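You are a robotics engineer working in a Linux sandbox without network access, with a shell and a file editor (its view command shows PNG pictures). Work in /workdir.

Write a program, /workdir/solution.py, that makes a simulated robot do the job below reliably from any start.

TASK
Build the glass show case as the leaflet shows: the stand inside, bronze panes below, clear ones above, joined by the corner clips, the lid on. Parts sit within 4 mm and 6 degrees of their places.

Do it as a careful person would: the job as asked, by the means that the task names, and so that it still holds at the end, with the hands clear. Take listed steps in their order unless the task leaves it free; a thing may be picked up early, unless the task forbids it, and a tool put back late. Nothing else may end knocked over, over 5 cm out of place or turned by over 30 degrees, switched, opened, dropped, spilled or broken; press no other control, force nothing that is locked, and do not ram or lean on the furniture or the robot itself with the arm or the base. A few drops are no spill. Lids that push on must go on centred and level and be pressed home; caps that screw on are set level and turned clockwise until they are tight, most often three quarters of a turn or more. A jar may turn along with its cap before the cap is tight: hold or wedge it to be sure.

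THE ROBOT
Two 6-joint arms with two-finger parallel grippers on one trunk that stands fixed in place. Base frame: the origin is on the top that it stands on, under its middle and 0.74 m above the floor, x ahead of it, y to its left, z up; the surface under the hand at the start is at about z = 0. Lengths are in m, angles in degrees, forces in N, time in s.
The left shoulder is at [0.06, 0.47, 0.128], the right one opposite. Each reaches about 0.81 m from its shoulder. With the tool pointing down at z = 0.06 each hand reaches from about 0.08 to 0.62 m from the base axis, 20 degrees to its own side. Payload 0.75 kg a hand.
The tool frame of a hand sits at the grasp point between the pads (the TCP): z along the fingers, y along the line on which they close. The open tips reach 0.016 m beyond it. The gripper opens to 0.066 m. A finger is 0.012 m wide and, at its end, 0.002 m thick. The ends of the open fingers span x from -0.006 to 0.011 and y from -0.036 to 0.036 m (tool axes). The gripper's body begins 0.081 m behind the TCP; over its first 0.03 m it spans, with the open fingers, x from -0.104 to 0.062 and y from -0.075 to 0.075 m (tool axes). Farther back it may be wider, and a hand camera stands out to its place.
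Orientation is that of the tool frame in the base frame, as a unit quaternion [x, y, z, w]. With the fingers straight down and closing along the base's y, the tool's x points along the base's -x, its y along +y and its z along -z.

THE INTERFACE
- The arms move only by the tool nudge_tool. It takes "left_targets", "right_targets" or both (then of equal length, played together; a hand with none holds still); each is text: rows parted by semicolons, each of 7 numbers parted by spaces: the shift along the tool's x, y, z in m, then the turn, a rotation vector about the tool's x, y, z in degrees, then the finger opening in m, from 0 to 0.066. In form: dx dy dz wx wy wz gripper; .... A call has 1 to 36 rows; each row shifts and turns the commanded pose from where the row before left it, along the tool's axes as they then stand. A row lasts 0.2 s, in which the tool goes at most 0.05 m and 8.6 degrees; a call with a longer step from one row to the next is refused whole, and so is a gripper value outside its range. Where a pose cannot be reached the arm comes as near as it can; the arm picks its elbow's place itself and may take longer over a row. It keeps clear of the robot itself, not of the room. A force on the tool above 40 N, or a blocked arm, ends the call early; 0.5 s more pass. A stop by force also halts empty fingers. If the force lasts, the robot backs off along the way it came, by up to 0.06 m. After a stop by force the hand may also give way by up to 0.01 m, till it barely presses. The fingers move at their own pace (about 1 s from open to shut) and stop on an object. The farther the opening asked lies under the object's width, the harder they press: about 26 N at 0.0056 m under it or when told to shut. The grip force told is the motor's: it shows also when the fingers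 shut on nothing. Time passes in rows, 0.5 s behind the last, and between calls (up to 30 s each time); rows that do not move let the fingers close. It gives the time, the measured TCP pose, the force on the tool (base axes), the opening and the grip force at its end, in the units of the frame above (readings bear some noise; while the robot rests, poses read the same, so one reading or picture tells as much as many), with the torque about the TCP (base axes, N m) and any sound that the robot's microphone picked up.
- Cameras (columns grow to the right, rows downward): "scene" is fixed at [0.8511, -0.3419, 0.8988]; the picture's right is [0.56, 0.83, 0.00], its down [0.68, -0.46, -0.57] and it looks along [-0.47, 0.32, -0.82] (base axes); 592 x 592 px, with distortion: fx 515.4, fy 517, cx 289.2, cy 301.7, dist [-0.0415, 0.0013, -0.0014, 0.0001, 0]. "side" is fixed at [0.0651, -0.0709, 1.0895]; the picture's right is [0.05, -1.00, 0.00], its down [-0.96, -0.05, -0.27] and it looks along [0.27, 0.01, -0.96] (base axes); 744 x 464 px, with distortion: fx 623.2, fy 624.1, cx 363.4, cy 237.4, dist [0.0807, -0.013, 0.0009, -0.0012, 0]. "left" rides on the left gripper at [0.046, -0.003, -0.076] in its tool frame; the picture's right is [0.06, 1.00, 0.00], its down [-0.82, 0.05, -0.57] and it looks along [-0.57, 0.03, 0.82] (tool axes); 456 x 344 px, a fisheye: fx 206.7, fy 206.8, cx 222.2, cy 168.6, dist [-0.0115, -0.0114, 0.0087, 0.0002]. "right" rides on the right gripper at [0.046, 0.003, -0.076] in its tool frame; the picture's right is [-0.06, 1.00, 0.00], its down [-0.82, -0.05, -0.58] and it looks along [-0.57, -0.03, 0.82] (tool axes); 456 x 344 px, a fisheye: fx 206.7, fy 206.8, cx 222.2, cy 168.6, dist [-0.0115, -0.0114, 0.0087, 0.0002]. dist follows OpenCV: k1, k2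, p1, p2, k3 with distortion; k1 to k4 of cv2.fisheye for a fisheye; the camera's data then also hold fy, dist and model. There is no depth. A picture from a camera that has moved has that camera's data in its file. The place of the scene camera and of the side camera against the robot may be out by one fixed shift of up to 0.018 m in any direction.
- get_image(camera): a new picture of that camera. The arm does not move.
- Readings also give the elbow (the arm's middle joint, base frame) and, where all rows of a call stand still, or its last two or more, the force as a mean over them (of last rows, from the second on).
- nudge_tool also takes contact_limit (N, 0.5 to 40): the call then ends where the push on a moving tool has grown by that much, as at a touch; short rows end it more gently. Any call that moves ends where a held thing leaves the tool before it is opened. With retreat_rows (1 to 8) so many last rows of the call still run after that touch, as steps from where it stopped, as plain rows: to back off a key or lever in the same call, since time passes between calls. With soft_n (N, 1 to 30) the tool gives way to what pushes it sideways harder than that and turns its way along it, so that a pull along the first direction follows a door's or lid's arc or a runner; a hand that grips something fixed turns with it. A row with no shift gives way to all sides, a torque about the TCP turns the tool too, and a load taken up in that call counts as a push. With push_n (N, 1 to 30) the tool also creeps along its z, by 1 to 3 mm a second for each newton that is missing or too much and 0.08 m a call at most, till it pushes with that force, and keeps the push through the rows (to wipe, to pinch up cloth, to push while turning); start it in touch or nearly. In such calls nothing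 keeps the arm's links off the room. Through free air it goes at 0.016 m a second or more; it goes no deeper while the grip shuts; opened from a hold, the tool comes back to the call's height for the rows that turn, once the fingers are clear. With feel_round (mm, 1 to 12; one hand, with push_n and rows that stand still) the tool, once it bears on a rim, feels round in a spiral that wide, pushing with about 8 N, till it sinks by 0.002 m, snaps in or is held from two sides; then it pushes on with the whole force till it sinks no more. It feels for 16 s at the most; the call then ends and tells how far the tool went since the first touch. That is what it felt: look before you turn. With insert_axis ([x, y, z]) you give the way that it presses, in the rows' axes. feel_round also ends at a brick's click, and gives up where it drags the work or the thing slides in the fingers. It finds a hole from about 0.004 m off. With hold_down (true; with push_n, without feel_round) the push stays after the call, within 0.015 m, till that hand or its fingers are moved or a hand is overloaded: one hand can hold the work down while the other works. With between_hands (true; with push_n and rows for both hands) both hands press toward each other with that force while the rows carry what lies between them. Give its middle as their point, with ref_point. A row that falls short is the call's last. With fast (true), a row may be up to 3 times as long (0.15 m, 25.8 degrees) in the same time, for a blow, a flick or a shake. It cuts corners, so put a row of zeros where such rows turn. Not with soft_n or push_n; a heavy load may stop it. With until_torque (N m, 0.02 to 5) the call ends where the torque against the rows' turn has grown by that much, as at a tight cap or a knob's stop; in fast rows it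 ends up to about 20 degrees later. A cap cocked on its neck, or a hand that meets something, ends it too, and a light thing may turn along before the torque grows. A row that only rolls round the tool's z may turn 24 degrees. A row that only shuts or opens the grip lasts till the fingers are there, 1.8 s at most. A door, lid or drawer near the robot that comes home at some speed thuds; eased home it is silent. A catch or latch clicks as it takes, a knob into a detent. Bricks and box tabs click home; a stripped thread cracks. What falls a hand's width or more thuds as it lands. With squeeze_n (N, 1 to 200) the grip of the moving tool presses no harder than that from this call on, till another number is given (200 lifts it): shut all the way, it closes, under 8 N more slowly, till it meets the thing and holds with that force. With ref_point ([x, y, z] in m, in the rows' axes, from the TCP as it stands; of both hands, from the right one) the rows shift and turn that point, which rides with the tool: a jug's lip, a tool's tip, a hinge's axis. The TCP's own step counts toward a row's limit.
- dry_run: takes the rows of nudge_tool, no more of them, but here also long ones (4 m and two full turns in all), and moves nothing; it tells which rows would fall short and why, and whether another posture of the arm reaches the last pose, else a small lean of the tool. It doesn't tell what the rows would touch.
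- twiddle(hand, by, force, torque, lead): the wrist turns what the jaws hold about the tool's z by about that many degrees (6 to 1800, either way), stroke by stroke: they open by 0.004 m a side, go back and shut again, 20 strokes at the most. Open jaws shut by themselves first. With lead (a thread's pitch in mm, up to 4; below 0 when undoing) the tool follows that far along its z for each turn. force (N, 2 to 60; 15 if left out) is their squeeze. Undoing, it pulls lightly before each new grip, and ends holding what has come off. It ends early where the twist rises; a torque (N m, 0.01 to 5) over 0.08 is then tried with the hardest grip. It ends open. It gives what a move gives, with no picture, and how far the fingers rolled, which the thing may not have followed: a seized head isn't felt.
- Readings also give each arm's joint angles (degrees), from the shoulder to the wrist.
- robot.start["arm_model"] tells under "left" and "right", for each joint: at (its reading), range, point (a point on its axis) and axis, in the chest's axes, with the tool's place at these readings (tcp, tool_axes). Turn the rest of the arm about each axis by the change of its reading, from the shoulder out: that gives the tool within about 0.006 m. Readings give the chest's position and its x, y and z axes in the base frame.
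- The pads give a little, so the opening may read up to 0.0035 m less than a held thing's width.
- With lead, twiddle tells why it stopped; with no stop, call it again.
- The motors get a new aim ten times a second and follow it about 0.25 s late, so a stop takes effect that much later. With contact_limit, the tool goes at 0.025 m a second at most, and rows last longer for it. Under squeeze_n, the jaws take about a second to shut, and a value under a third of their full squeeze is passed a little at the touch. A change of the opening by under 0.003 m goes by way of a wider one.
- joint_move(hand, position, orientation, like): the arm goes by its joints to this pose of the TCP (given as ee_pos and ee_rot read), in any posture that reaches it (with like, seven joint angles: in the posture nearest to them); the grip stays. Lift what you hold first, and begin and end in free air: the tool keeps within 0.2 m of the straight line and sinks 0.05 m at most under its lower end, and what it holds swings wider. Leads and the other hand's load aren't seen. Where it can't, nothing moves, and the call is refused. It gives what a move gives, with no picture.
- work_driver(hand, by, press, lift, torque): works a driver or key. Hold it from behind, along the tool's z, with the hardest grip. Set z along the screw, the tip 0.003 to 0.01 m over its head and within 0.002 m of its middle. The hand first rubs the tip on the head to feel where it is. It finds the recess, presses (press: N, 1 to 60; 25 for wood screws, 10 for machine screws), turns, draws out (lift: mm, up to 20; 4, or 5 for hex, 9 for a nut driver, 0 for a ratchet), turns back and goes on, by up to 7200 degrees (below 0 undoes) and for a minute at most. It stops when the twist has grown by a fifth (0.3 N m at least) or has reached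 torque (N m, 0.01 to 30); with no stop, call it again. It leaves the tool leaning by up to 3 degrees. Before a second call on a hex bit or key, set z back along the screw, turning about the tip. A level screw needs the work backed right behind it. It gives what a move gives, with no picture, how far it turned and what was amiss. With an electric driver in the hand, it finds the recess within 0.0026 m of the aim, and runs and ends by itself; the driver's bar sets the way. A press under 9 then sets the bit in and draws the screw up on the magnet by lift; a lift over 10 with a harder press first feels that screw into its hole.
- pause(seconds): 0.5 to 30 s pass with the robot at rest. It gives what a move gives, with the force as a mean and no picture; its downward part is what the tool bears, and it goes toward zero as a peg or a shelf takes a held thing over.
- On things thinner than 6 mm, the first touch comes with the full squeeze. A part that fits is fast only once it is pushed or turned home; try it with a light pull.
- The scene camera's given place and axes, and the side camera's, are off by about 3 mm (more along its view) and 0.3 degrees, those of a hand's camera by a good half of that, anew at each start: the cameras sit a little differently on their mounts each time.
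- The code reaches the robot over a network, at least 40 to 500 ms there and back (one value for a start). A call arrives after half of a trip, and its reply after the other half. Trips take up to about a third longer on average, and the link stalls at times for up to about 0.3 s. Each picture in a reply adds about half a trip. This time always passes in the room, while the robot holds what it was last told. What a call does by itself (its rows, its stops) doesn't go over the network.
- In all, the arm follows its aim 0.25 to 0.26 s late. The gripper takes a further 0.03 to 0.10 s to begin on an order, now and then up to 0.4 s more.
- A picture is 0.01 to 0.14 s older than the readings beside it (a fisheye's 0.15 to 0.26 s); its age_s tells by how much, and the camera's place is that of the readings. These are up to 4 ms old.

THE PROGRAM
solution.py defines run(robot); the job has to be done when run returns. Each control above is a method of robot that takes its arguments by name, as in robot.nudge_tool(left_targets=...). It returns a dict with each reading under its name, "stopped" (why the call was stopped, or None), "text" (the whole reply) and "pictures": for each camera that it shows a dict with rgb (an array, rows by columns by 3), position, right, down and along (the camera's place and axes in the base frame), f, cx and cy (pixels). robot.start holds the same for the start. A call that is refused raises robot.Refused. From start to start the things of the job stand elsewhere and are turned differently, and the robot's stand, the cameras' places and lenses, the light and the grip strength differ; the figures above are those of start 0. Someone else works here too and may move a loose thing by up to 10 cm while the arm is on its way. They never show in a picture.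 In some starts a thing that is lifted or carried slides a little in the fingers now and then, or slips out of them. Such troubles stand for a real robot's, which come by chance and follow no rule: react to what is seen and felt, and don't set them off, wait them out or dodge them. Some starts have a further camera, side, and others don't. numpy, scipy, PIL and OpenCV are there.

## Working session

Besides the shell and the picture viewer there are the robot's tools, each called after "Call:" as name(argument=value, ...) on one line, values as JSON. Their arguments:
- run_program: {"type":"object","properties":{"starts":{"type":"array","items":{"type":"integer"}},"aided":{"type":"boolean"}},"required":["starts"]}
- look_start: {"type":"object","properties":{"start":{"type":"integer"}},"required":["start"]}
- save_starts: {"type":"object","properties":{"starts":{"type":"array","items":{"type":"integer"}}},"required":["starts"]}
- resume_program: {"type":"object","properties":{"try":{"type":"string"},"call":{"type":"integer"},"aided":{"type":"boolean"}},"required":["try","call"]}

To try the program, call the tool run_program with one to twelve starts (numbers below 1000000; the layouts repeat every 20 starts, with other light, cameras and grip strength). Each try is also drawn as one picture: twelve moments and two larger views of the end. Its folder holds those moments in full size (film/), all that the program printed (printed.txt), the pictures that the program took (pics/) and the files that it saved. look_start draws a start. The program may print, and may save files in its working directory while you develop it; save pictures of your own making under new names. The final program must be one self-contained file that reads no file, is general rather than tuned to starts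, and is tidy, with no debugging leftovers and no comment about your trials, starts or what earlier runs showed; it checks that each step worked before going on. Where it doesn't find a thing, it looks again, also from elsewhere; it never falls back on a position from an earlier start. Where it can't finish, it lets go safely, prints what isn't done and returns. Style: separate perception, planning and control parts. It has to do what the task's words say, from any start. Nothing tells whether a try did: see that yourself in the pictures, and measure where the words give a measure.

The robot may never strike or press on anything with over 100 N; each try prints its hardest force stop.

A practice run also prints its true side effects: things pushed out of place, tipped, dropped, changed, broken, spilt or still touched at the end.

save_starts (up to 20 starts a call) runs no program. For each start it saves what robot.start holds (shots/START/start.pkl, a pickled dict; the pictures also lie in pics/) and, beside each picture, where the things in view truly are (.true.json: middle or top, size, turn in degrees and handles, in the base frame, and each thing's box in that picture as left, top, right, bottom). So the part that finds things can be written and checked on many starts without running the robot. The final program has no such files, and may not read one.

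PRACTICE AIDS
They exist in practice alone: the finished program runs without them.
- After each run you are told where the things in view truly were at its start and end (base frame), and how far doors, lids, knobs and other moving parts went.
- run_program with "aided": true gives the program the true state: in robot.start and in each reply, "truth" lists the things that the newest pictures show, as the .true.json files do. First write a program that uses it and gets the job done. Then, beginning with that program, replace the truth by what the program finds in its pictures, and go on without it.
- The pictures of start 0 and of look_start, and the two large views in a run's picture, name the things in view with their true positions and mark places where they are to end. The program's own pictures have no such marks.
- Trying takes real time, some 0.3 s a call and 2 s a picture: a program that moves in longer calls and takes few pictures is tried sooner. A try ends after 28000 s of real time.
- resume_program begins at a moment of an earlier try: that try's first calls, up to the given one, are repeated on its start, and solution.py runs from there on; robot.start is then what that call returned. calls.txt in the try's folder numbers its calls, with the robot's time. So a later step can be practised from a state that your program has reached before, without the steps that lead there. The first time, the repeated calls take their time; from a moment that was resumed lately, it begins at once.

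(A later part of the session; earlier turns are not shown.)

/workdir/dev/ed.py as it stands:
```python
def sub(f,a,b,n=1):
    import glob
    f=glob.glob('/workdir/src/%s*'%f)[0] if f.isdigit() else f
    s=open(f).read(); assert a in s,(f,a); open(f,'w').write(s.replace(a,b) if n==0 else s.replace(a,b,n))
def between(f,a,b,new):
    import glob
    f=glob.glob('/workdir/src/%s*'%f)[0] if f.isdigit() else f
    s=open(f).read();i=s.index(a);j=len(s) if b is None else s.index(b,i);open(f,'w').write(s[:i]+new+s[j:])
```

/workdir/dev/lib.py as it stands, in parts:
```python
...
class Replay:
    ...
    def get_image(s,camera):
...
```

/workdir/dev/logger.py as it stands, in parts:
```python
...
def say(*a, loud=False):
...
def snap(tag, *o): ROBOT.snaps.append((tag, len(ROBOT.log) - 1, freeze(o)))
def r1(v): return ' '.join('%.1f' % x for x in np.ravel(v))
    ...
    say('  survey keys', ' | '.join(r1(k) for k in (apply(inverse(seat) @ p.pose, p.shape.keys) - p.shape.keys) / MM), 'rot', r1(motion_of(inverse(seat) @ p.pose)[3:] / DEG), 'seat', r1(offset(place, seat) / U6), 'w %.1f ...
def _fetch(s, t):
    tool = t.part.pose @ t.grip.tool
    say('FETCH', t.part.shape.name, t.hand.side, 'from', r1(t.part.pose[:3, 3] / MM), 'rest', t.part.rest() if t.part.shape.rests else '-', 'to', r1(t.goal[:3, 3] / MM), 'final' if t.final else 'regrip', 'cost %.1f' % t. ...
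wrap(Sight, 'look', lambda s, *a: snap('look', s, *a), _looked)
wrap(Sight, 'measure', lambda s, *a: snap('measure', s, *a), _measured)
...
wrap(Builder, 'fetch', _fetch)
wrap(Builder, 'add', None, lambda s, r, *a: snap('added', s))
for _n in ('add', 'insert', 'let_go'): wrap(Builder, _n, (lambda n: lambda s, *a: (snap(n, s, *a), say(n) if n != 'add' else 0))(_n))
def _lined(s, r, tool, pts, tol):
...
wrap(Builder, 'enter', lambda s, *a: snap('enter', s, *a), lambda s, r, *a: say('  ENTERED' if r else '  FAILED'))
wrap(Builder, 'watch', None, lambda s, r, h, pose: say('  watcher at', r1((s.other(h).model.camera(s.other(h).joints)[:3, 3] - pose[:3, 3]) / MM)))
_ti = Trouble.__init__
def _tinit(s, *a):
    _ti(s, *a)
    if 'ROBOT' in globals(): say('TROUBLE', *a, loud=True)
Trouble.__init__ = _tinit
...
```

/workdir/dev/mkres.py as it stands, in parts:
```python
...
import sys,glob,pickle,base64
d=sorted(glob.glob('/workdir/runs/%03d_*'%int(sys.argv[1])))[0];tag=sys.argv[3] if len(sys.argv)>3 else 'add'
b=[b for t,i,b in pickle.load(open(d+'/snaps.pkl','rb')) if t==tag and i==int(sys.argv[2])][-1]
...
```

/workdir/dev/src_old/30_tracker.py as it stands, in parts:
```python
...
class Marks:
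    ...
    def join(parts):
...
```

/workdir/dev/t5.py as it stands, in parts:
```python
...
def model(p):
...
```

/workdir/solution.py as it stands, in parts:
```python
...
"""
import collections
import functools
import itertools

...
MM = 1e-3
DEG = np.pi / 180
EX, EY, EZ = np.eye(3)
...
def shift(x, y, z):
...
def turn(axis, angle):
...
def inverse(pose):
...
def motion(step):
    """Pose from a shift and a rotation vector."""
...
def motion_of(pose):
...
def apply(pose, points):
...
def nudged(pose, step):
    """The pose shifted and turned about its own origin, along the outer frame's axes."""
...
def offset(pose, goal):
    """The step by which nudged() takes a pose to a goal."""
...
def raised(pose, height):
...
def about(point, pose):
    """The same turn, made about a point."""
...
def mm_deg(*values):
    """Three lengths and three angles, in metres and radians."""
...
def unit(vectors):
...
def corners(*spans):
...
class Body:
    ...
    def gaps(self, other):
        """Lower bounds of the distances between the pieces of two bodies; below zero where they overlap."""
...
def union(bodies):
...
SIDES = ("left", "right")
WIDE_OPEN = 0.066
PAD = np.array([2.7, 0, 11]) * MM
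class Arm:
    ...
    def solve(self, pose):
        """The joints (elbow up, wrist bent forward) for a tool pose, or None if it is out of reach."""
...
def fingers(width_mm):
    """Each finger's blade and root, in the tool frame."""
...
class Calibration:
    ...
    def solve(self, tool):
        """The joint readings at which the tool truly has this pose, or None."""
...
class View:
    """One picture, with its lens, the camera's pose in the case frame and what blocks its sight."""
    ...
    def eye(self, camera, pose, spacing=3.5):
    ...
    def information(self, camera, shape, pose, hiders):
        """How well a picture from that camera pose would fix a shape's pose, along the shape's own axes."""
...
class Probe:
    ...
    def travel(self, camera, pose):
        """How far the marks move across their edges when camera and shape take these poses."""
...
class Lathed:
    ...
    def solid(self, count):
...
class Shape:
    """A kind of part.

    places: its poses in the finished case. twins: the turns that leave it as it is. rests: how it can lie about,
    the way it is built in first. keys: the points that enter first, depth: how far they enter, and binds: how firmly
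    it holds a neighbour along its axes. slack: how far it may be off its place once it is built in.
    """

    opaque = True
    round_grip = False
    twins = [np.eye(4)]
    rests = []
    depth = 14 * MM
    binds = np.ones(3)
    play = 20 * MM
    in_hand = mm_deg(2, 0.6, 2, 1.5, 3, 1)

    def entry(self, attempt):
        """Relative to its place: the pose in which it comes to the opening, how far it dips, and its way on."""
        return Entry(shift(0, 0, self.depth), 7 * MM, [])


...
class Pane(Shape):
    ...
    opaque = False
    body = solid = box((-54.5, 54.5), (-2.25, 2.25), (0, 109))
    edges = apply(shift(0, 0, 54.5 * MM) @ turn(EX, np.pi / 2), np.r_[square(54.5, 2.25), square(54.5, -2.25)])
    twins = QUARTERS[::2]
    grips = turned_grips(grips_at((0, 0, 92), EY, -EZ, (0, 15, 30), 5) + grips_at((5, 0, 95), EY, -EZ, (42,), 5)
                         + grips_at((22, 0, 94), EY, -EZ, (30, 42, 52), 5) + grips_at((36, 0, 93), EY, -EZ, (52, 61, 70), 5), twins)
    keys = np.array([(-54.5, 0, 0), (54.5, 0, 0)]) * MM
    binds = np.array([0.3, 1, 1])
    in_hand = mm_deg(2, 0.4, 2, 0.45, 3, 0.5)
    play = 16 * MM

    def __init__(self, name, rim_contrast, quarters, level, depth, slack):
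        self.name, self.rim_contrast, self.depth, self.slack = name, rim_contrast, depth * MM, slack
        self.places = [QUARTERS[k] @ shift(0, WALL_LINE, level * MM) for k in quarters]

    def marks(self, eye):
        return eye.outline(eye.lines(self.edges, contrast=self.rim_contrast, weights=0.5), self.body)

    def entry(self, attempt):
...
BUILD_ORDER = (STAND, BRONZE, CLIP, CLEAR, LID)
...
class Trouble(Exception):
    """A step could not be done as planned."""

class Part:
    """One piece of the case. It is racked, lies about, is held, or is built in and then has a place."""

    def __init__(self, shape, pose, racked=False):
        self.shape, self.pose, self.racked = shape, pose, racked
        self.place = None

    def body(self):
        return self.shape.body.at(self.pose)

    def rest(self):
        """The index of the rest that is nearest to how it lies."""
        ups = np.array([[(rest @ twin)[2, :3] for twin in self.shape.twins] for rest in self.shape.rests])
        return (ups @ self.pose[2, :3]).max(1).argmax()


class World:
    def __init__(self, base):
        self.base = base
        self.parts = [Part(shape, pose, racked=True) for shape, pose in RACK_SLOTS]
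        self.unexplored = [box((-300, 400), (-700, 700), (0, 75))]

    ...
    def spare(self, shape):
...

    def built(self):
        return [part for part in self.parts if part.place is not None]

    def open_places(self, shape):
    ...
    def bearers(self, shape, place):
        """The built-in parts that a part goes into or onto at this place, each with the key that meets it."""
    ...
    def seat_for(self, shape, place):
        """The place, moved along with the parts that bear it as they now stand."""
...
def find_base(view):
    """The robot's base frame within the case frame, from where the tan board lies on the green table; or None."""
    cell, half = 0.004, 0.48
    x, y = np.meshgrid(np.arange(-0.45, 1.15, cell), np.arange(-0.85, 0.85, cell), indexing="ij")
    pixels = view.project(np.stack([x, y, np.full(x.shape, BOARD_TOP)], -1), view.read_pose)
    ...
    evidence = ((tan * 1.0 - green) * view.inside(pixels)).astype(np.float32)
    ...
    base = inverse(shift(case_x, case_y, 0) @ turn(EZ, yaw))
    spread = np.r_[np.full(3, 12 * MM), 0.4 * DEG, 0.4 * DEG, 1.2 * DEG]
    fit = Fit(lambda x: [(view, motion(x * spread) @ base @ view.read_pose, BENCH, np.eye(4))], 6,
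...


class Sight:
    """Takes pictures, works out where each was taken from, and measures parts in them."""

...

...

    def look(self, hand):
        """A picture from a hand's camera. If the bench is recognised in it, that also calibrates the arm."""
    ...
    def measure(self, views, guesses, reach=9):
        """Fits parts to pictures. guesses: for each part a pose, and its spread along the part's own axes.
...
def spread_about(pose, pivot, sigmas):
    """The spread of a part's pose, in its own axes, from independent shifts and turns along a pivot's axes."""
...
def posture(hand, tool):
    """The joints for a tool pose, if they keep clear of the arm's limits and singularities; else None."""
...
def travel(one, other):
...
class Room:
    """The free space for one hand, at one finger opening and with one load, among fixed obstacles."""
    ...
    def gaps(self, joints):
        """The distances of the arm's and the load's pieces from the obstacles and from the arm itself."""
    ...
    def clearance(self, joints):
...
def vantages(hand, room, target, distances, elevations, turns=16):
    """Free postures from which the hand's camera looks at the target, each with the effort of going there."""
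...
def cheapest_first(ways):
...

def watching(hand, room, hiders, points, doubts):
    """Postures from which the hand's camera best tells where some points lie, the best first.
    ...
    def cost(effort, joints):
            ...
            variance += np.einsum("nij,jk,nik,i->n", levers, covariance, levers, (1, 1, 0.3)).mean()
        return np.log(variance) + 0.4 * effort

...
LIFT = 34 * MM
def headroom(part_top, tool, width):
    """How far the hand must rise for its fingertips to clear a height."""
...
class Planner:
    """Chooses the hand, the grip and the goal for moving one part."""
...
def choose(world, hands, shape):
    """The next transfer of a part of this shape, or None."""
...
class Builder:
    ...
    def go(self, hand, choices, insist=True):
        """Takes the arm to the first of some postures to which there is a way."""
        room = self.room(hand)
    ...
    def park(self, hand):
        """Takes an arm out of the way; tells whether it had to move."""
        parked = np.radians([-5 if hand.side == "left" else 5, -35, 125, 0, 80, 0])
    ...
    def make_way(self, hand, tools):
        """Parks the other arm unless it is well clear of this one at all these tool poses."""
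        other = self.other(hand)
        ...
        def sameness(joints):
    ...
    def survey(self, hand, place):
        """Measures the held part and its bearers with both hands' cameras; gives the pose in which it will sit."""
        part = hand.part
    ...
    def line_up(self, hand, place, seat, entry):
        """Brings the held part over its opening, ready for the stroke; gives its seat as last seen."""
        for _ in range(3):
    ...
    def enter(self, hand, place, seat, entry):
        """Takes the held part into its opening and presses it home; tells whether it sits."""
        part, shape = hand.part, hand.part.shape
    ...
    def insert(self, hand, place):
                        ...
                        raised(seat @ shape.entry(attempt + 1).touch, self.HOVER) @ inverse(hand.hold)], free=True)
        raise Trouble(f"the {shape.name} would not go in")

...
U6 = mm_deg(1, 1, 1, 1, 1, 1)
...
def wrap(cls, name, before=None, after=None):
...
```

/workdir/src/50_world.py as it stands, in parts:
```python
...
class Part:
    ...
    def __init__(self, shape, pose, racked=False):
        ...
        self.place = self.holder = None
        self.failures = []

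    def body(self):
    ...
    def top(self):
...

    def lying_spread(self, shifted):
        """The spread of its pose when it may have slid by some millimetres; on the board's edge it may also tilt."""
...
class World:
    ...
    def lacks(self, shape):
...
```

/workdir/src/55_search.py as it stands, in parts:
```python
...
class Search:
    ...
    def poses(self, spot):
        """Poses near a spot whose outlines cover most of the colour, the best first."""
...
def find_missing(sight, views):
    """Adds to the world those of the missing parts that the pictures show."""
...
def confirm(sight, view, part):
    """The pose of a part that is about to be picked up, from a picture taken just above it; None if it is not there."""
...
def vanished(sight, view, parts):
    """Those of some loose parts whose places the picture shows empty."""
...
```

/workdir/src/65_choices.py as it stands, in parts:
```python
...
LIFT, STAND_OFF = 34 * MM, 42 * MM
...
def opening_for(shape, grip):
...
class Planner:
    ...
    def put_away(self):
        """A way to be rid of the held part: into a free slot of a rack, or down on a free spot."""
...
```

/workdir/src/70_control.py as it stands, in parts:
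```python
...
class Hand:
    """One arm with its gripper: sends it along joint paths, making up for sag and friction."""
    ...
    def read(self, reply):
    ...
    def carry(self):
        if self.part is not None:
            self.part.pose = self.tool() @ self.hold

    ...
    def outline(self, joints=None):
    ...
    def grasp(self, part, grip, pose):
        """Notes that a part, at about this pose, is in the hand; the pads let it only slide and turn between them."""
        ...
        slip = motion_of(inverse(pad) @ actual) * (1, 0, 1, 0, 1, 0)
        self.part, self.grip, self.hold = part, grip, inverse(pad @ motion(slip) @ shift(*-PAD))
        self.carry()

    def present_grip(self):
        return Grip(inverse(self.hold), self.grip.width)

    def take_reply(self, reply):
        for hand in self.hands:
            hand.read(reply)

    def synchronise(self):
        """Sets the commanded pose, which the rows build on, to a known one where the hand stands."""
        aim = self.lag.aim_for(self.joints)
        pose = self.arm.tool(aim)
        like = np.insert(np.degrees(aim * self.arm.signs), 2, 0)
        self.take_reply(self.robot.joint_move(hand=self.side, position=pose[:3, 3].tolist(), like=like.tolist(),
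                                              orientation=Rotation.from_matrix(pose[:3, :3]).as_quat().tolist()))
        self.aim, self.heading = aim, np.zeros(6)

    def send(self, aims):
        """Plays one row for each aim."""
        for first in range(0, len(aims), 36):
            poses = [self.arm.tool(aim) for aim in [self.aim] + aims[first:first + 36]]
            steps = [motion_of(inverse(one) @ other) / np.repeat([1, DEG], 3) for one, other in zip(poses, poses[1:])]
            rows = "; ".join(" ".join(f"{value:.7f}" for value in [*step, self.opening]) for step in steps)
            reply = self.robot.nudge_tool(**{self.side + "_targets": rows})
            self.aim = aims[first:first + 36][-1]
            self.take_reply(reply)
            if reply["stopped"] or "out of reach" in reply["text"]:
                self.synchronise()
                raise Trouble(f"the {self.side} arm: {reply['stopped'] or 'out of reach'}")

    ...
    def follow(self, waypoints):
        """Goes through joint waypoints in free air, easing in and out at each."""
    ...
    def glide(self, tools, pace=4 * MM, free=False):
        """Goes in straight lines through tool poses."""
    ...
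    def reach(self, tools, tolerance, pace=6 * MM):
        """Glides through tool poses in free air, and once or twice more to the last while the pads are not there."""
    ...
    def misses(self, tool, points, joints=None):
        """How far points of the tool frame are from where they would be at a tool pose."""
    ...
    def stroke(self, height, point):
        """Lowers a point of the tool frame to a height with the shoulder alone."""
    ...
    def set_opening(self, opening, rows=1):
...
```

```bash
cd /workdir; cat > src/80_job.py <<'E'
class Crew:
    """Takes the two hands through free air, and takes pictures with them."""

    def __init__(self, robot):
        base = locate_robot(robot)
        self.world, self.hands = World(base), []
        self.hands += [Hand(robot, side, base, self.hands) for side in SIDES]
        self.sight = Sight(robot, self.world, self.hands)

    def other(self, hand):
        return self.hands[1 - self.hands.index(hand)]

    def obstacles(self, hand):
        return union([self.world.obstacles([hand.part]), self.other(hand).outline()])

    def room(self, hand):
        load = None if hand.part is None else hand.part.shape.body.at(hand.hold)
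        return Room(hand, self.obstacles(hand), max(hand.width, hand.opening), load)

    def go(self, hand, choices, insist=True):
        """Takes the arm to the first of some postures to which there is a way."""
        room = self.room(hand)
        for joints in itertools.islice((joints for joints in choices if joints is not None), 6):
            route = room.route(hand.joints, joints)
            if route is not None:
                return hand.follow(route)
        if insist and self.other(hand).part is None and self.park(self.other(hand)):
            return self.go(hand, choices, False)
        raise Trouble(f"there is no free way for the {hand.side} arm")

    def park(self, hand):
        """Takes an arm out of the way; tells whether it had to move."""
        parked = np.radians([-5 if hand.side == "left" else 5, -35, 125, 0, 80, 0])
        moving = travel(hand.joints, parked) > 0.02
        if moving:
            self.go(hand, [parked], False)
        return moving

    def make_way(self, hand, tools):
        """Parks the other arm unless it is well clear of this one at all these tool poses."""
        other = self.other(hand)
        postures = [joints for joints in map(hand.model.solve, tools) if joints is not None]
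        if any(hand.outline(joints).gaps(other.outline()).min() < 35 * MM for joints in postures):
            self.park(other)

    def rise_clear(self, hand):
        for _ in range(3):
            if self.room(hand).clearance(hand.joints) < 6 * MM:
                hand.glide([raised(hand.tool(), 22 * MM)])

    def inspect(self, spots):
        """Pictures of some spots on one side of the case, each from another direction."""
        hand, views = self.hands[int(spots[0][1] < 0)], []
        hand.opening = WIDE_OPEN
        for x, y in spots:
            target = np.array([x, y, 0.03])
            ways = vantages(hand, self.room(hand), target, (0.22, 0.28), (50, 66, 84), 12)
            ways = [(effort + sameness(target, hand.model.camera(joints), [view.pose for view in views]), joints)
                    for effort, joints in ways]
            if ways:
                self.go(hand, [joints for _, joints in cheapest_first(ways)])
                views.append(self.sight.look(hand))
        return views

    def explore(self):
        """Calibrates both arms over the bench, and finds the loose parts at the board's two ends."""
        for hand in self.hands:
            hand.synchronise()
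            self.sight.look(hand)
        views = []
        for hand, side in zip(self.hands, (1, -1)):
            self.park(self.other(hand))
            views += self.inspect([(0.02, 0.14 * side)])
            views += self.inspect([(x, 0.36 * side) for x in (0.13, 0, 0.06)])
        find_missing(self.sight, views)
        self.world.unexplored = []

    def search(self):
        """Looks for the missing parts: where one was last seen, and then all over the table."""
        near = self.world.last_seen[:2]
        spots = sorted(corners((-0.16, 0.04, 0.24), (-0.46, -0.28, -0.09, 0.09, 0.28, 0.46)), key=lambda spot: np.linalg.norm(spot - near))
        for spot in [near] + spots:
            with contextlib.suppress(Trouble):
                find_missing(self.sight, self.inspect([spot] * 3))
            if not self.world.lacking():
                return
        raise Hopeless(f"a {self.world.lacking()[0].name} cannot be found")


# ======================================================================================
# The job
# ======================================================================================

class Builder(Crew):
    """Does the leaflet's steps, checks each, and goes on after those that fail."""

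    HOVER = 7 * MM
    PATIENCE = 16

    def fetch(self, part, hand, grip):
        """Picks a part up, after a last look at it from just above."""
        hand.opening = opening_for(part.shape, grip)
        rise = headroom(part.top(), part.pose @ grip.tool, hand.opening)
        self.make_way(hand, [raised(part.pose @ grip.tool, height) for height in (0, 0.06)])
        self.go(hand, [posture(hand, raised(part.pose @ grip.tool, rise))])
        view = self.sight.look(hand)
        pose = confirm(self.sight, view, part)
        gone = [part] if pose is None else vanished(self.sight, view, self.world.lying_near(part))
        if gone:
            self.world.forget(gone[0])
            raise Trouble(f"the {gone[0].shape.name} is not where it was")
        part.pose = pose
        tool = pose @ grip.tool
        hand.reach([raised(tool, rise - 8 * MM), tool], 2 * MM)
        hand.close_on(part, grip)
        hand.reach([raised(hand.tool(), LIFT)], 6 * MM, 7 * MM)
        self.measure_held(hand, [self.sight.look(hand)], {})

    def pass_over(self, part, passing, taker, grip):
        """Hands a part from one hand to the other in mid-air."""
        giver = passing.giver
        self.make_way(giver, [passing.pose @ inverse(giver.hold)])
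        self.go(giver, [posture(giver, passing.pose @ inverse(giver.hold))])
        self.measure_held(giver, [self.sight.look(giver)], {})
        taker.opening = opening_for(part.shape, grip)
        self.go(taker, [posture(taker, part.pose @ grip.tool @ shift(0, 0, -STAND_OFF))])
        view = self.sight.look(taker)
        spread = spread_about(part.pose, part.pose @ grip.tool, mm_deg(2.5, 2.5, 2.5, 1.2, 1.2, 1.2))
        found = self.sight.measure([view], {part: (part.pose, spread)}, 16)[part]
        if found.support < 0.15:
            raise Trouble(f"the {taker.side} hand does not see the {part.shape.name} that it is to take")
        error = found.pose @ inverse(part.pose)
        try:
            taker.reach([found.pose @ grip.tool @ shift(0, 0, -back) for back in (STAND_OFF - 10 * MM, 0)], 2 * MM)
            taker.close_on(part, grip, error)
        finally:
            free = giver if part.holder is taker else taker
            free.release(part.shape.play + 6 * MM)
            free.glide([free.tool() @ shift(0, 0, -STAND_OFF)], 6 * MM)

    def guesses(self, hand, place):
        """Where the parts that will bear the held one are taken to be, and how surely."""
        return {part: (part.place, np.diag(part.shape.slack)) for part, _ in self.world.bearers(hand.part.shape, place)}

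    def measure_held(self, hand, views, others):
        """Measures how the part lies in the hand, whose own picture comes first, and some other parts along with it."""
        part = hand.part
        findings = measure_in_hand(self.sight, views, hand, others)
        for each, found in findings.items():
            each.pose = found.pose
        hand.hold = inverse(hand.tool()) @ part.pose
        return findings

    def watch(self, hand, pose, unlike=()):
        """Brings the other hand's camera to where it best sees the held part come to a pose; gives its pose."""
        watcher, part, camera = self.other(hand), hand.part, hand.model.camera(hand.joints)
        opaque = [part.solid()] if part.shape.opaque else []
        hiders = union([self.world.hiders([part]), fingers(round(hand.width / MM)).at(hand.tool())] + opaque)
        guesses = {part: (part.pose, hand.spread_of_part()), **self.guesses(hand, pose)}
        doubts = [(each.shape, at, np.linalg.inv(spread @ spread.T) + 0.3 * hand.lens.information(camera, each.shape, at, hiders))
                  for each, (at, spread) in guesses.items()]
        low = hand.model.solve(pose @ inverse(hand.hold))
        room = Room(watcher, union([self.obstacles(watcher), hand.outline(low)]), WIDE_OPEN)
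        watcher.opening = WIDE_OPEN
        mouth = apply(raised(pose, part.shape.depth), part.shape.keys)
        self.go(watcher, watching(watcher, room, union([hiders, hand.outline()]), mouth, doubts, unlike))
        return watcher.model.camera(watcher.joints)

    def survey(self, hand, place):
        """Measures the held part and its bearers with both hands' cameras; gives the pose in which it will sit."""
        views = [self.sight.look(each) for each in (hand, self.other(hand))]
        self.measure_held(hand, views, self.guesses(hand, place))
        return self.world.seat_for(hand.part.shape, place)

    def line_up(self, hand, place, entry):
        """Brings the held part over its opening, ready for the stroke; gives its seat as last seen."""
        seat = self.survey(hand, place)
        for _ in range(3):
            tool, keys = seat @ entry.touch @ inverse(hand.hold), apply(hand.hold, hand.part.shape.keys)
            far = np.abs(hand.misses(raised(tool, self.HOVER), keys)).max() > 3 * MM
            if far:
                hand.glide([raised(tool, self.HOVER)], free=True)
            hand.line_up(tool, keys, 0.6 * MM)
            if not far:
                break
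            seat = self.survey(hand, place)
        return seat

    def enter(self, hand, place, seat, entry):
        """Takes the held part into its opening and presses it home; tells whether it sits."""
        part, shape = hand.part, hand.part.shape
        middle = shape.keys.mean(0)
        hand.stroke(apply(seat @ entry.touch, middle)[2] - entry.dip, apply(hand.hold, middle))
        if entry.path:
            hand.glide([seat @ pose @ inverse(hand.hold) for pose in entry.path], 3 * MM)
        if part.height_over(seat) > shape.depth - 4 * MM:
            return False
        hand.glide([raised(seat, -2.5 * MM) @ inverse(hand.hold)], 3 * MM)
        return part.height_over(self.survey(hand, place)) < 2 * MM

    def true_up(self, hand, place):
        """Brings a seated part, and with it those that bear it, upright and over its place."""
        part, push = hand.part, np.zeros(6)
        for _ in range(3):
            if part.sideways_of(place) < part.shape.leeway:
                break
            push = 0.5 * (push + offset(part.pose, place) * (1, 1, 0, 0, 0, 1))
            hand.glide([nudged(raised(place, -1.5 * MM), push) @ inverse(hand.hold)], 2 * MM)
            self.survey(hand, place)

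    def insert(self, hand, place):
        """Puts the held part into a place, trying in several ways and watching from more than one side."""
        shape, cameras = hand.part.shape, []
        hover = raised(place @ shape.entry(0).touch, self.HOVER + 2 * MM) @ inverse(hand.hold)
        self.make_way(hand, [raised(hover, height) for height in (-0.02, 0.04)])
        self.go(hand, [posture(hand, raised(hover, 20 * MM))])
        hand.glide([hover], 6 * MM, True)
        for attempt in range(6):
            if attempt % 2 == 0:
                cameras.append(self.watch(hand, place, cameras))
            entry = shape.entry(attempt)
            seat = self.line_up(hand, place, entry)
            if self.enter(hand, place, seat, entry):
                return self.true_up(hand, place)
            clear = raised(seat, shape.depth + self.HOVER) @ inverse(hand.hold)
            hand.glide([raised(hand.tool(), clear[2, 3] - hand.tool()[2, 3] + 4 * MM),
                        raised(seat @ shape.entry(attempt + 1).touch, self.HOVER) @ inverse(hand.hold)], free=True)
        hand.part.tired = True
        raise Trouble(f"the {shape.name} would not go in")

    def set_down(self, hand, pose):
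        """Lowers the held part until it bears on the board or the table."""
        self.go(hand, [posture(hand, raised(pose @ inverse(hand.hold), LIFT))])
        self.measure_held(hand, [self.sight.look(hand)], {})
        hand.reach([raised(pose @ inverse(hand.hold), 6 * MM)], 2 * MM)
        hand.glide([raised(pose @ inverse(hand.hold), -2 * MM)], 3 * MM)
        hand.part.pose = shift(*(hand.part.pose - pose)[:2, 3], 0) @ pose

    def let_go(self, hand):
        part = hand.part
        hand.release(part.shape.play)
        hand.reach([raised(hand.tool(), headroom(part.top(), hand.tool(), hand.opening))], 6 * MM, 7 * MM)

    def check(self, part):
        """Looks with both hands at a part that was just built in; if it does not sit, it is to be taken again."""
        views = [self.sight.look(hand) for hand in self.hands]
        found = self.sight.measure(views, {part: (part.pose, np.diag(2 * part.shape.slack))})[part]
        part.pose = found.pose
        if found.support < 0.15:
            self.world.forget(part)
            raise Trouble(f"the {part.shape.name} has left its place")

    def deliver(self, part, transfer):
        hand = transfer.hand
        if transfer.final or not part.shape.rests:
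            self.insert(hand, transfer.goal)
            part.place, part.racked = (transfer.goal, False) if transfer.final else (None, True)
        else:
            self.set_down(hand, transfer.goal)
        self.let_go(hand)
        if transfer.final:
            self.check(part)

    def advance(self, shape):
        """Moves one part: one of the shape that comes next, or one that is still held and has to be put away."""
        held = [hand.part for hand in self.hands if hand.part is not None]
        if held and (held[0].tired or held[0].shape is not shape or self.world.lacking()):
            part, transfer = held[0], Planner(self.world, self.hands, held[0]).put_away()
            if transfer.hand is None:
                raise Trouble(f"there is no place to put the {part.shape.name} down")
            part.tired = False
            return self.deliver(part, transfer)
        if self.world.lacking():
            return self.search()
        part, transfer = choose(self.world, self.hands, held or self.world.spare(shape))
        try:
            if not held:
                self.fetch(part, *(transfer.passing[:2] if transfer.passing else transfer[1:3]))
            if transfer.passing:
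                self.pass_over(part, transfer.passing, transfer.hand, transfer.grip)
            self.deliver(part, transfer)
        except Trouble:
            part.failures.append(transfer)
            raise

    def recover(self):
        """Notes what the hands no longer hold, and lifts them clear."""
        for hand in self.hands:
            if hand.part is not None and not hand.feels(hand.grip):
                self.world.forget(hand.part)
                hand.release(0.02)
            self.rise_clear(hand)

    def build(self):
        self.explore()
        for _ in range(self.PATIENCE):
            try:
                self.recover()
                while (shape := self.world.next_shape()) is not None:
                    self.advance(shape)
                return
            except Trouble as trouble:
                print(f"Setback: {trouble}.")
        raise Hopeless("too many steps have failed")

    def finish(self):
        """Puts down whatever is still held, and takes both hands away from the work."""
        with contextlib.suppress(Trouble):
            self.recover()
        for hand in self.hands:
            if hand.part is not None:
                with contextlib.suppress(Trouble):
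                    hand.part.tired = True
                    self.advance(hand.part.shape)
        for hand in self.hands:
            with contextlib.suppress(Trouble):
                self.park(hand)


def run(robot):
    builder = Builder(robot)
    try:
        builder.build()
    except (Trouble, Hopeless) as reason:
        print(f"Giving up: {reason}.")
    builder.finish()
    left = [f"{len(places)} x {shape.name}" for shape in BUILD_ORDER if (places := builder.world.open_places(shape))]
    print("Not built in: " + ", ".join(left) + "." if left else "The show case is built.")
E
cat > dev/t.py <<'E'
exec(open('dev/ed.py').read())
sub('10','import collections\n','import collections\nimport contextlib\n')
sub('50','''class Part:''','''class Hopeless(Exception):
    """The job cannot be finished."""


class Part:''')
sub('50','''        self.failures = []
''','''        self.failures, self.tired = [], False
''')
sub('50','''    def lying_spread(''','''    def height_over(self, seat):
        return (apply(inverse(seat) @ self.pose, self.shape.keys) - self.shape.keys)[:, 2].max()

    def sideways_of(self, place):
        """How far its middle and its top are beside where they belong."""
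        points = self.shape.body.points
        points = np.array([points.mean(0), points[points[:, 2] > points[:, 2].max() - MM].mean(0)])
        return np.linalg.norm((apply(self.pose, points) - apply(place, points))[:, :2], axis=1).max()

    def lying_spread(''')
sub('50','''        self.unexplored = [''','''        self.last_seen = np.zeros(3)
        self.unexplored = [''')
sub('50','''    def built(self):''','''    def lacking(self):
        return [shape for shape in BUILD_ORDER if self.lacks(shape)]

    def forget(self, part):
        self.parts.remove(part)
        self.last_seen = part.body().points.mean(0)

    def lying_near(self, part):
        return [other for other in self.parts if other is not part and other.shape.rests and other.place is None
                and np.linalg.norm((other.pose - part.pose)[:2, 3]) < 0.15]

    def next_shape(self):
        return next((shape for shape in BUILD_ORDER if self.open_places(shape)), None)

    def built(self):''')
sub('50','''class Sight:''','''def locate_robot(robot):
    """The robot's base frame within the case frame, from the first picture in which the bench is recognised."""
    cameras = [camera for camera in ("scene", "side", *SIDES) if camera in robot.start["pictures"]]
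    fresh = (robot.get_image(camera=camera)["pictures"][camera] for camera in cameras)
    for picture in itertools.chain((robot.start["pictures"][camera] for camera in cameras), fresh):
        base = find_base(View(picture))
        if base is not None:
            return base
    raise Hopeless("no camera shows the board with the plinth")


class Sight:''')
sub('50','''    spread = np.r_[np.full(3, 12 * MM), 0.4 * DEG, 0.4 * DEG, 1.2 * DEG]''','''    spread = mm_deg(12, 12, 12, *((2, 2, 2) if view.fisheye else (0.4, 0.4, 1.2)))''')
open('/workdir/src/55_search.py','a').write('''

def measure_in_hand(sight, views, hand, others):
    """Fits a held part, and others with it. If it is not seen as it was taken, it has slid or turned between the pads."""
    part, tool = hand.part, views[0].pose @ inverse(hand.model.seat())
    hand.grasp(part, hand.grip, part.pose)

    def attempt(slid, turned, others):
        down = hand.tool()[2, :3] * (-1, 0, -1)
        pose = tool @ shift(*down * slid * MM) @ about(PAD, turn(EY, turned * DEG)) @ hand.hold
        return sight.measure(views, {part: (pose, hand.spread_of_part()), **others}, 16)

    findings = attempt(0, 0, others)
    if findings[part].support < part.shape.usual_support:
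        slips = list(itertools.product((0, 6), (0, -8, 8, -17, 17, -28, 28, -42, 42)))
        supports = [attempt(*slip, {})[part].support - 0.07 * any(slip) for slip in slips]
        if np.argmax(supports) > 0:
            findings = attempt(*slips[np.argmax(supports)], others)
    return findings
''')
sub('40','''    play = 20 * MM
''','''    play, leeway = 20 * MM, 1.8 * MM
    usual_support = 0.4
''')
sub('40','''    in_hand = mm_deg(2, 0.4, 2, 0.45, 3, 0.5)
''','''    in_hand = mm_deg(2, 0.4, 2, 0.45, 3, 0.5)
    usual_support = 0.25
''')
sub('65','''def watching(hand, room, hiders, points, doubts):''','''def sameness(target, camera, others):
    """By what angle a camera looks at the target too much like the most similar of some other cameras."""
    sights = unit([target - pose[:3, 3] for pose in [camera, *others]])
    return np.maximum(0, 40 * DEG - np.arccos(np.clip(sights[1:] @ sights[0], -1, 1))).max(initial=0)


def watching(hand, room, hiders, points, doubts, unlike):''')
sub('65','''        return np.log(variance) + 0.4 * effort''','''        return np.log(variance) + 0.4 * effort + 2 * sameness(points.mean(0), camera, unlike)''')
sub('70','''        self.part, self.grip, self.hold = part, grip, inverse(pad @ motion(slip) @ shift(*-PAD))
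        self.carry()
''','''        self.part, self.grip, self.hold = part, grip, inverse(pad @ motion(slip) @ shift(*-PAD))
        part.holder, part.racked = self, False
        self.carry()

    def feels(self, grip):
        """Whether the opening is that of fingers shut on a part with this grip."""
        return max(MM, grip.width - 4.5 * MM) < self.width < grip.width + 2.5 * MM

    def close_on(self, part, grip, error=np.eye(4)):
        """Shuts the fingers on a part; error is how this hand's reckoning differs from that of the part's pose."""
        opening, pose = self.opening, error @ part.pose
        self.set_opening(0, 2)
        if not self.feels(grip):
            self.set_opening(opening)
            raise Trouble(f"the fingers missed the {part.shape.name}")
        self.grasp(part, grip, pose)

    def release(self, play):
        if self.part is not None and self.part.holder is self:
            self.part.holder = None
        self.part = None
        self.set_opening(max(self.opening, self.width + 2 * MM + play))

    def spread_of_part(self):
        return spread_about(self.part.pose, self.tool() @ shift(*PAD), self.part.shape.in_hand)
''')
sub('70','''        if self.part is not None:
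            self.part.pose = self.tool() @ self.hold''','''        if self.part is not None and self.part.holder is self:
            self.part.pose = self.tool() @ self.hold''')
sub('70','''        self.take_reply(self.robot.joint_move(hand=self.side, position=pose[:3, 3].tolist(), like=like.tolist(),
                                              orientation=Rotation.from_matrix(pose[:3, :3]).as_quat().tolist()))
        self.aim, self.heading = aim, np.zeros(6)
''','''        try:
            self.take_reply(self.robot.joint_move(hand=self.side, position=pose[:3, 3].tolist(), like=like.tolist(),
                                                  orientation=Rotation.from_matrix(pose[:3, :3]).as_quat().tolist()))
        except self.robot.Refused:
            aim = self.joints
        self.aim, self.heading = aim, np.zeros(6)
''')
sub('70','''            reply = self.robot.nudge_tool(**{self.side + "_targets": rows})
''','''            try:
                reply = self.robot.nudge_tool(**{self.side + "_targets": rows})
            except self.robot.Refused as refusal:
                self.synchronise()
                raise Trouble(f"the {self.side} arm refused a move: {refusal}") from refusal
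''')
s=open('/workdir/dev/logger.py').read()
i=s.index('def _fetch');j=s.index("wrap(Sight, 'look'")
s=s[:i]+'''def _fetch(s, part, hand, grip):
    tool = part.pose @ grip.tool
    say('FETCH', part.shape.name, hand.side, 'from', r1(part.pose[:3, 3] / MM), 'rest', part.rest() if part.shape.rests else '-', 'lean %.0f' % np.degrees(np.arccos(-tool[2, 2].clip(-1, 1))), 't %.0f' % (time.time() - ROBOT.t0))
def _deliver(s, part, t):
    say('DELIVER', t.hand.side, 'to', r1(t.goal[:3, 3] / MM), 'final' if t.final else 'regrip', 'cost %.1f' % t.cost, 'lean %.0f' % np.degrees(np.arccos(-(t.goal @ t.grip.tool)[2, 2].clip(-1, 1))))
def _held(s, r, hand, *a):
    say('   hold', r1(motion_of(shift(*-PAD) @ hand.hold @ hand.grip.tool @ shift(*PAD)) / U6))
wrap(Builder, 'deliver', _deliver)
wrap(Builder, 'measure_held', None, _held)
wrap(Search, 'judge', None, lambda s, r, *a: say('   judged', s.shape.name, '%.2f' % r[0], r1(r[1][:3, 3] / MM)))
wrap(Builder, 'check', None, lambda s, r, p: say('CHECKED', p.shape.name, r1(offset(p.place, p.pose) / U6)))
wrap(Builder, 'explore', None, lambda s, r: say('EXPLORED', ' | '.join(p.shape.name + ' ' + r1(p.pose[:3, 3] / MM) for p in s.world.parts[8:])))
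'''+s[j:]
s=s.replace("wrap(Builder, 'add', None, lambda s, r, *a: snap('added', s))\n","")
s=s.replace("for _n in ('add', 'insert', 'let_go'): wrap(Builder, _n, (lambda n: lambda s, *a: (snap(n, s, *a), say(n) if n != 'add' else 0))(_n))",
 "for _n in ('advance', 'insert', 'let_go', 'pass_over', 'true_up', 'recover', 'search', 'finish'): wrap(Builder, _n, (lambda n: lambda s, *a: (snap(n, s, *a), say(n) if n != 'advance' else 0))(_n))")
s=s.replace("lambda s, r, h, pose: say('  watcher","lambda s, r, h, pose, *a: say('  watcher").replace("say('TROUBLE', *a, loud=True)","say('TROUBLE', *a)")
open('/workdir/dev/logger.py','w').write(s)
sub('/workdir/dev/mkres.py',"else 'add'","else 'advance'")
E
python3 dev/t.py; dev/mk.sh; python3 -m pyflakes solution.py 2>&1 | head; tail -c 300 src/70_control.py
```

```text
python3.13: No module named pyflakes
lf.send([taken_up + share * angle * self.SHOULDER for share in (0, 0.3, 0.6, 0.85, 1, 1)])
        self.heading = np.where(self.SHOULDER, 1, self.heading)

    def set_opening(self, opening, rows=1):
        self.opening = float(np.clip(opening, 0, WIDE_OPEN))
        self.send([self.aim] * rows)
```

Call:
run_program(starts=[23], aided=true)

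```text
start 23: the program ran to its end; ended at 628 s after 223 calls; force stops 0; side effects: none; picture: runs/017_start23/film.png
truly, at the start (base frame, m): display stand middle [0.418, 0.312, 0.049], turned 71.0 degrees; case lid middle [0.288, -0.396, 0.037], turned -175.0 degrees; bronze pane middle [0.26, 0.125, 0.07], turned -90.0 degrees; clear pane middle [0.26, -0.225, 0.07], turned -90.0 degrees; corner clip middle [0.233, 0.305, 0.031], turned 56.0 degrees; bronze pane middle [0.302, 0.125, 0.07], turned -90.0 degrees; clear pane middle [0.302, -0.225, 0.07], turned -90.0 degrees; corner clip middle [0.169, 0.299, 0.031], turned -132.0 degrees; bronze pane middle [0.344, 0.125, 0.07], turned -90.0 degrees; clear pane middle [0.344, -0.225, 0.07], turned -90.0 degrees; corner clip middle [0.312, 0.304, 0.031], turned 68.0 degrees; bronze pane middle [0.386, 0.125, 0.07], turned -90.0 degrees; clear pane middle [0.386, -0.225, 0.07], turned -90.0 degrees; corner clip middle [0.335, 0.245, 0.031], turned -180.0 degrees; case plinth middle [0.255, -0.05, 0.029], turned -90.0 degrees; show case job board middle [0.285, -0.05, 0.016], turned -90.0 degrees
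truly, at the end (base frame, m): display stand middle [0.255, -0.05, 0.061], turned -4.0 degrees; case lid middle [0.288, -0.396, 0.037], turned -175.0 degrees; bronze pane middle [0.256, -0.111, 0.082], turned -180.0 degrees; clear pane middle [0.26, -0.225, 0.07], turned -90.0 degrees; corner clip middle [0.233, 0.305, 0.031], turned 57.0 degrees; bronze pane middle [0.306, 0.125, 0.07], turned -90.0 degrees; clear pane middle [0.302, -0.225, 0.07], turned -90.0 degrees; corner clip middle [0.169, 0.299, 0.031], turned -132.0 degrees; bronze pane middle [0.255, 0.011, 0.082], turned -180.0 degrees; clear pane middle [0.344, -0.225, 0.07], turned -90.0 degrees; corner clip middle [0.312, 0.304, 0.031], turned 68.0 degrees; bronze pane middle [0.386, 0.125, 0.07], turned -90.0 degrees; clear pane middle [0.386, -0.225, 0.07], turned -90.0 degrees; corner clip middle [0.335, 0.245, 0.031], turned -180.0 degrees; show case leaflet middle [0.565, -0.384, 0.133], turned -89.0 degrees; case plinth middle [0.255, -0.05, 0.029], turned -90.0 degrees
Setback: the bronze pane is not where it was.
Giving up: a bronze pane cannot be found.
Not built in: 2 x bronze pane, 4 x clip, 4 x clear pane, 1 x lid.
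calls 223 real 884 in calls 713
```

```bash
cd /workdir; grep -v "moved" runs/017_start23/trace.txt | cut -c1-190 | head -120; grep -n "moved\|someone" -i runs/017_start23/printed.txt | head
```

```text
22    meas lid sup 0.65 n 505 d 1.5 -1.9 0.3 0.3 -0.2 4.9
22    judged lid 1.93 32.4 -346.6 15.3
22    meas stand sup 0.70 n 261 d -0.1 -0.9 -0.6 -0.2 0.1 0.0
22    judged stand 2.18 163.9 363.1 14.4
22    meas stand sup 0.34 n 261 d 6.2 0.4 -1.3 -2.7 -1.8 -0.2
22    judged stand 1.15 163.0 368.9 84.3
22    meas stand sup 0.24 n 240 d 2.0 -3.1 4.0 -5.7 -1.5 0.6
22    judged stand 0.68 152.5 355.5 28.4
22    meas stand sup 0.17 n 230 d -0.2 1.2 -3.5 -0.3 -0.9 0.0
22    judged stand 0.48 193.9 423.2 29.7
22    meas stand sup 0.26 n 181 d 1.7 1.2 1.0 2.9 -2.8 -2.1
22    judged stand 0.64 225.0 389.5 12.4
22    meas clip sup 0.68 n 201 d -0.3 0.3 0.6 -0.0 -0.0 -0.4
22    judged clip 2.06 70.9 286.4 31.1
22    meas clip sup 0.25 n 170 d -1.1 -1.8 -0.0 -0.0 -0.0 2.3
22    judged clip 1.02 84.5 291.2 30.5
22    meas clip sup 0.49 n 220 d 0.4 1.0 0.7 -0.1 -0.3 0.2
22    judged clip 1.48 79.8 286.6 21.7
22    meas clip sup 0.29 n 192 d 0.9 -0.8 -0.3 5.3 5.2 0.0
22    judged clip 0.97 79.0 291.8 35.7
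22    meas clip sup 0.50 n 238 d -0.3 0.4 -1.6 0.1 -10.0 -0.1
22    judged clip 1.39 80.1 304.4 21.1
22    meas clip sup 0.43 n 202 d -1.4 1.7 -0.8 0.2 0.3 0.0
22    judged clip 1.23 83.4 295.9 35.4
22    meas clip sup 0.68 n 173 d 0.2 0.2 0.4 0.1 -0.0 -1.5
22    judged clip 2.02 51.7 365.9 30.9
22    meas clip sup 0.37 n 173 d 1.0 3.9 0.3 -0.1 -0.1 -10.7
22    judged clip 1.24 51.2 365.5 30.8
22    meas clip sup 0.32 n 171 d 2.0 -1.3 0.2 0.1 0.0 -2.8
22    judged clip 1.12 67.2 359.1 30.7
22    meas clip sup 0.23 n 172 d -0.9 0.1 0.2 0.0 -0.0 -2.7
22    judged clip 0.95 65.3 357.9 30.7
22    meas clip sup 0.30 n 203 d 0.6 -0.8 0.7 3.9 3.9 -0.1
22    judged clip 1.05 58.4 364.0 35.8
22    meas clip sup 0.25 n 186 d 1.5 0.3 -0.7 -0.1 -4.4 -0.0
22    judged clip 0.90 57.2 359.7 21.0
22    meas clip sup 0.68 n 160 d 1.3 1.4 0.5 -0.0 0.1 -3.6
22    judged clip 1.78 -24.7 368.2 31.0
22    meas clip sup 0.21 n 152 d -0.3 -1.3 0.2 -0.0 0.0 -3.4
22    judged clip 0.77 -29.4 359.5 30.7
22    meas clip sup 0.26 n 149 d 0.7 -6.0 0.3 0.0 0.1 -7.7
22    judged clip 0.71 -9.8 359.4 30.8
22    meas clip sup 0.22 n 163 d 1.0 -1.0 0.2 -1.1 -1.1 -0.0
22    judged clip 0.72 -23.7 367.8 35.8
22    meas clip sup 0.22 n 175 d -0.6 0.2 1.3 -0.0 -0.7 -0.0
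22    judged clip 0.61 -21.4 360.6 20.9
22    meas clip sup 0.22 n 163 d 1.6 0.0 -0.2 0.1 -1.1 -0.0
22    judged clip 0.57 -23.2 372.3 20.7
22    meas clip sup 0.65 n 120 d 0.6 0.4 0.4 0.1 -0.0 -1.7
22    judged clip 1.65 -85.9 338.3 30.9
22    meas clip sup 0.40 n 126 d 6.7 2.2 0.1 0.1 0.0 11.9
22    judged clip 0.90 -87.9 339.5 30.6
22    meas clip sup 0.41 n 140 d 2.4 0.7 -1.0 0.1 -1.0 0.2
22    judged clip 1.02 -93.1 344.7 21.4
22    meas clip sup 0.39 n 119 d 0.7 0.1 4.9 -0.2 -1.8 0.1
22    judged clip 0.89 -79.7 345.6 20.8
22    meas clip sup 0.25 n 91 d 1.0 -0.3 0.1 -0.0 -0.0 -4.0
22    judged clip 0.65 -82.7 344.8 30.6
22    meas clip sup 0.31 n 134 d 1.9 0.1 0.9 -0.0 -9.6 -0.2
22    judged clip 0.66 -92.6 345.4 20.8
22 EXPLORED lid 32.4 -346.6 15.3 | stand 163.9 363.1 14.4 | clip 70.9 286.4 31.1 | clip 51.7 365.9 30.9 | clip -24.7 368.2 31.0 | clip -85.9 338.3 30.9
22 recover
22 FETCH stand left from 163.9 363.1 14.4 rest 0 lean 15 t 93
24    meas stand sup 0.74 n 111 d -0.4 -1.2 0.3 -0.2 -0.0 0.0
24    judged stand 2.29 163.5 361.9 14.7
29    meas stand sup 0.68 n 149 d -0.2 0.6 0.9 0.4 0.0 0.1
29    hold 0.1 0.1 -1.8 -0.4 -0.0 -0.0
29 DELIVER left to 0.0 0.0 27.0 final cost 0.1 lean 15
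29 insert
33   watcher at -85.3 -91.5 173.4
35    meas stand sup 0.59 n 261 d -1.3 0.6 0.7 0.4 0.0 0.0
35    hold 0.7 -0.0 -2.6 -0.3 0.1 -0.1
35   survey keys -2.2 -0.2 30.4 | -2.1 -0.2 31.6 | -2.1 -0.2 32.9 | -2.2 -0.2 31.6 rot -0.1 5.9 -0.0 seat 0.0 0.0 0.0 0.0 0.0 0.0 w 43.0
38    lined 0.2 0.2 0.1 | 0.2 0.2 0.0 rot -0.4 -0.1 0.0
40    meas stand sup 0.57 n 250 d -0.7 0.3 -0.2 0.3 0.1 0.0
40    hold 1.0 -0.1 -2.4 -0.3 0.3 -0.1
40   survey keys 0.1 -0.3 25.6 | 0.2 -0.3 26.8 | 0.2 -0.3 27.9 | 0.2 -0.3 26.7 rot 0.1 5.6 -0.0 seat 0.0 0.0 0.0 0.0 0.0 0.0 w 43.0
40    lined 0.5 -0.0 0.1 | 0.5 -0.0 0.0 rot -0.5 -0.2 0.0
41    stroked, above aim by 2.5 at -1.1 0.7 44.1
45    meas stand sup 0.66 n 198 d -1.0 0.6 0.2 0.5 0.8 0.0
45    hold 0.7 -0.1 -2.3 -0.3 1.1 -0.1
45   survey keys -0.5 -0.2 -0.6 | -0.5 -0.2 -0.5 | -0.5 -0.2 -0.4 | -0.5 -0.2 -0.5 rot 0.1 0.6 -0.1 seat 0.0 0.0 0.0 0.0 0.0 0.0 w 43.0
45   ENTERED
45 true_up
45 let_go
49    meas stand sup 0.60 n 217 d -0.2 -0.1 -0.5 -0.7 0.1 -0.0
49 CHECKED stand -0.5 0.6 -1.0 0.5 0.8 -0.1
49 FETCH bronze pane right from 5.0 175.0 15.0 rest - lean 30 t 254
52    meas bronze pane sup 0.82 n 39 d -0.0 0.0 -0.0 -0.1 -0.0 -0.0
58    meas bronze pane sup 0.53 n 53 d 2.9 0.2 1.3 0.1 -1.2 0.4
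58    hold -1.3 0.3 -1.3 -0.3 -1.3 -0.3
58 DELIVER right to -0.0 -61.0 27.3 final cost 1.1 lean 30
58 insert
61   watcher at 71.6 185.0 171.4
63    meas bronze pane sup 0.59 n 110 d -2.5 -0.1 0.1 -0.1 1.2 -0.1
63    hold -0.6 0.6 -1.5 0.1 -0.0 0.0
63   survey keys -6.0 -0.6 30.5 | -6.6 -1.2 19.9 rot -0.4 5.6 -0.3 seat 0.0 0.0 0.0 0.0 0.0 0.0 w 4.6
68    lined -0.6 -0.9 -0.2 | -0.6 -0.9 -0.3 rot 0.5 0.0 -0.1
70    meas bronze pane sup 0.66 n 111 d 0.2 0.3 0.9 0.1 -0.0 -0.0
70    hold -0.7 0.5 -1.7 -0.1 -0.0 0.1
70   survey keys -2.0 2.4 30.4 | -2.3 2.7 23.3 rot 0.7 3.8 0.1 seat 0.0 0.0 0.0 0.0 0.0 0.0 w 4.6
74    lined 0.3 -0.7 -0.0 | 0.3 -0.9 0.1 rot 0.3 -0.1 -0.1
75    stroked, above aim by 0.6 at -2.4 -60.6 42.4
79    meas bronze pane sup 0.70 n 81 d -0.0 -0.3 -0.4 -0.1 0.1 -0.4
79    hold -0.5 0.6 -1.3 0.3 0.1 0.3
79   survey keys 0.7 1.4 -0.7 | 0.7 1.4 -0.4 rot -0.0 -0.1 -0.0 seat 0.0 0.0 0.0 0.0 0.0 0.0 w 4.6
79   ENTERED
79 true_up
79 let_go
83    meas bronze pane sup 0.79 n 83 d 0.0 -0.8 -0.4 0.2 -0.0 -0.1
83 CHECKED bronze pane 0.7 0.6 -0.9 0.2 -0.2 -0.1
83 FETCH bronze pane left from 89.0 175.0 15.0 rest - lean 0 t 373
85    meas bronze pane sup 0.73 n 41 d -0.0 0.2 -0.0 0.1 -0.0 0.1
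91    meas bronze pane sup 0.79 n 60 d -2.0 0.6 -0.4 0.3 0.3 0.0
91    hold -2.0 -0.3 -1.9 0.3 -0.7 -0.0
91 DELIVER left to 0.0 61.0 27.3 final cost 0.1 lean 0
91 insert
95   watcher at -4.4 -279.4 147.2
97    meas bronze pane sup 0.57 n 107 d 3.3 -1.0 -1.6 -0.6 -1.1 -0.3
97    hold -0.3 0.5 0.4 -0.6 0.4 0.3
```

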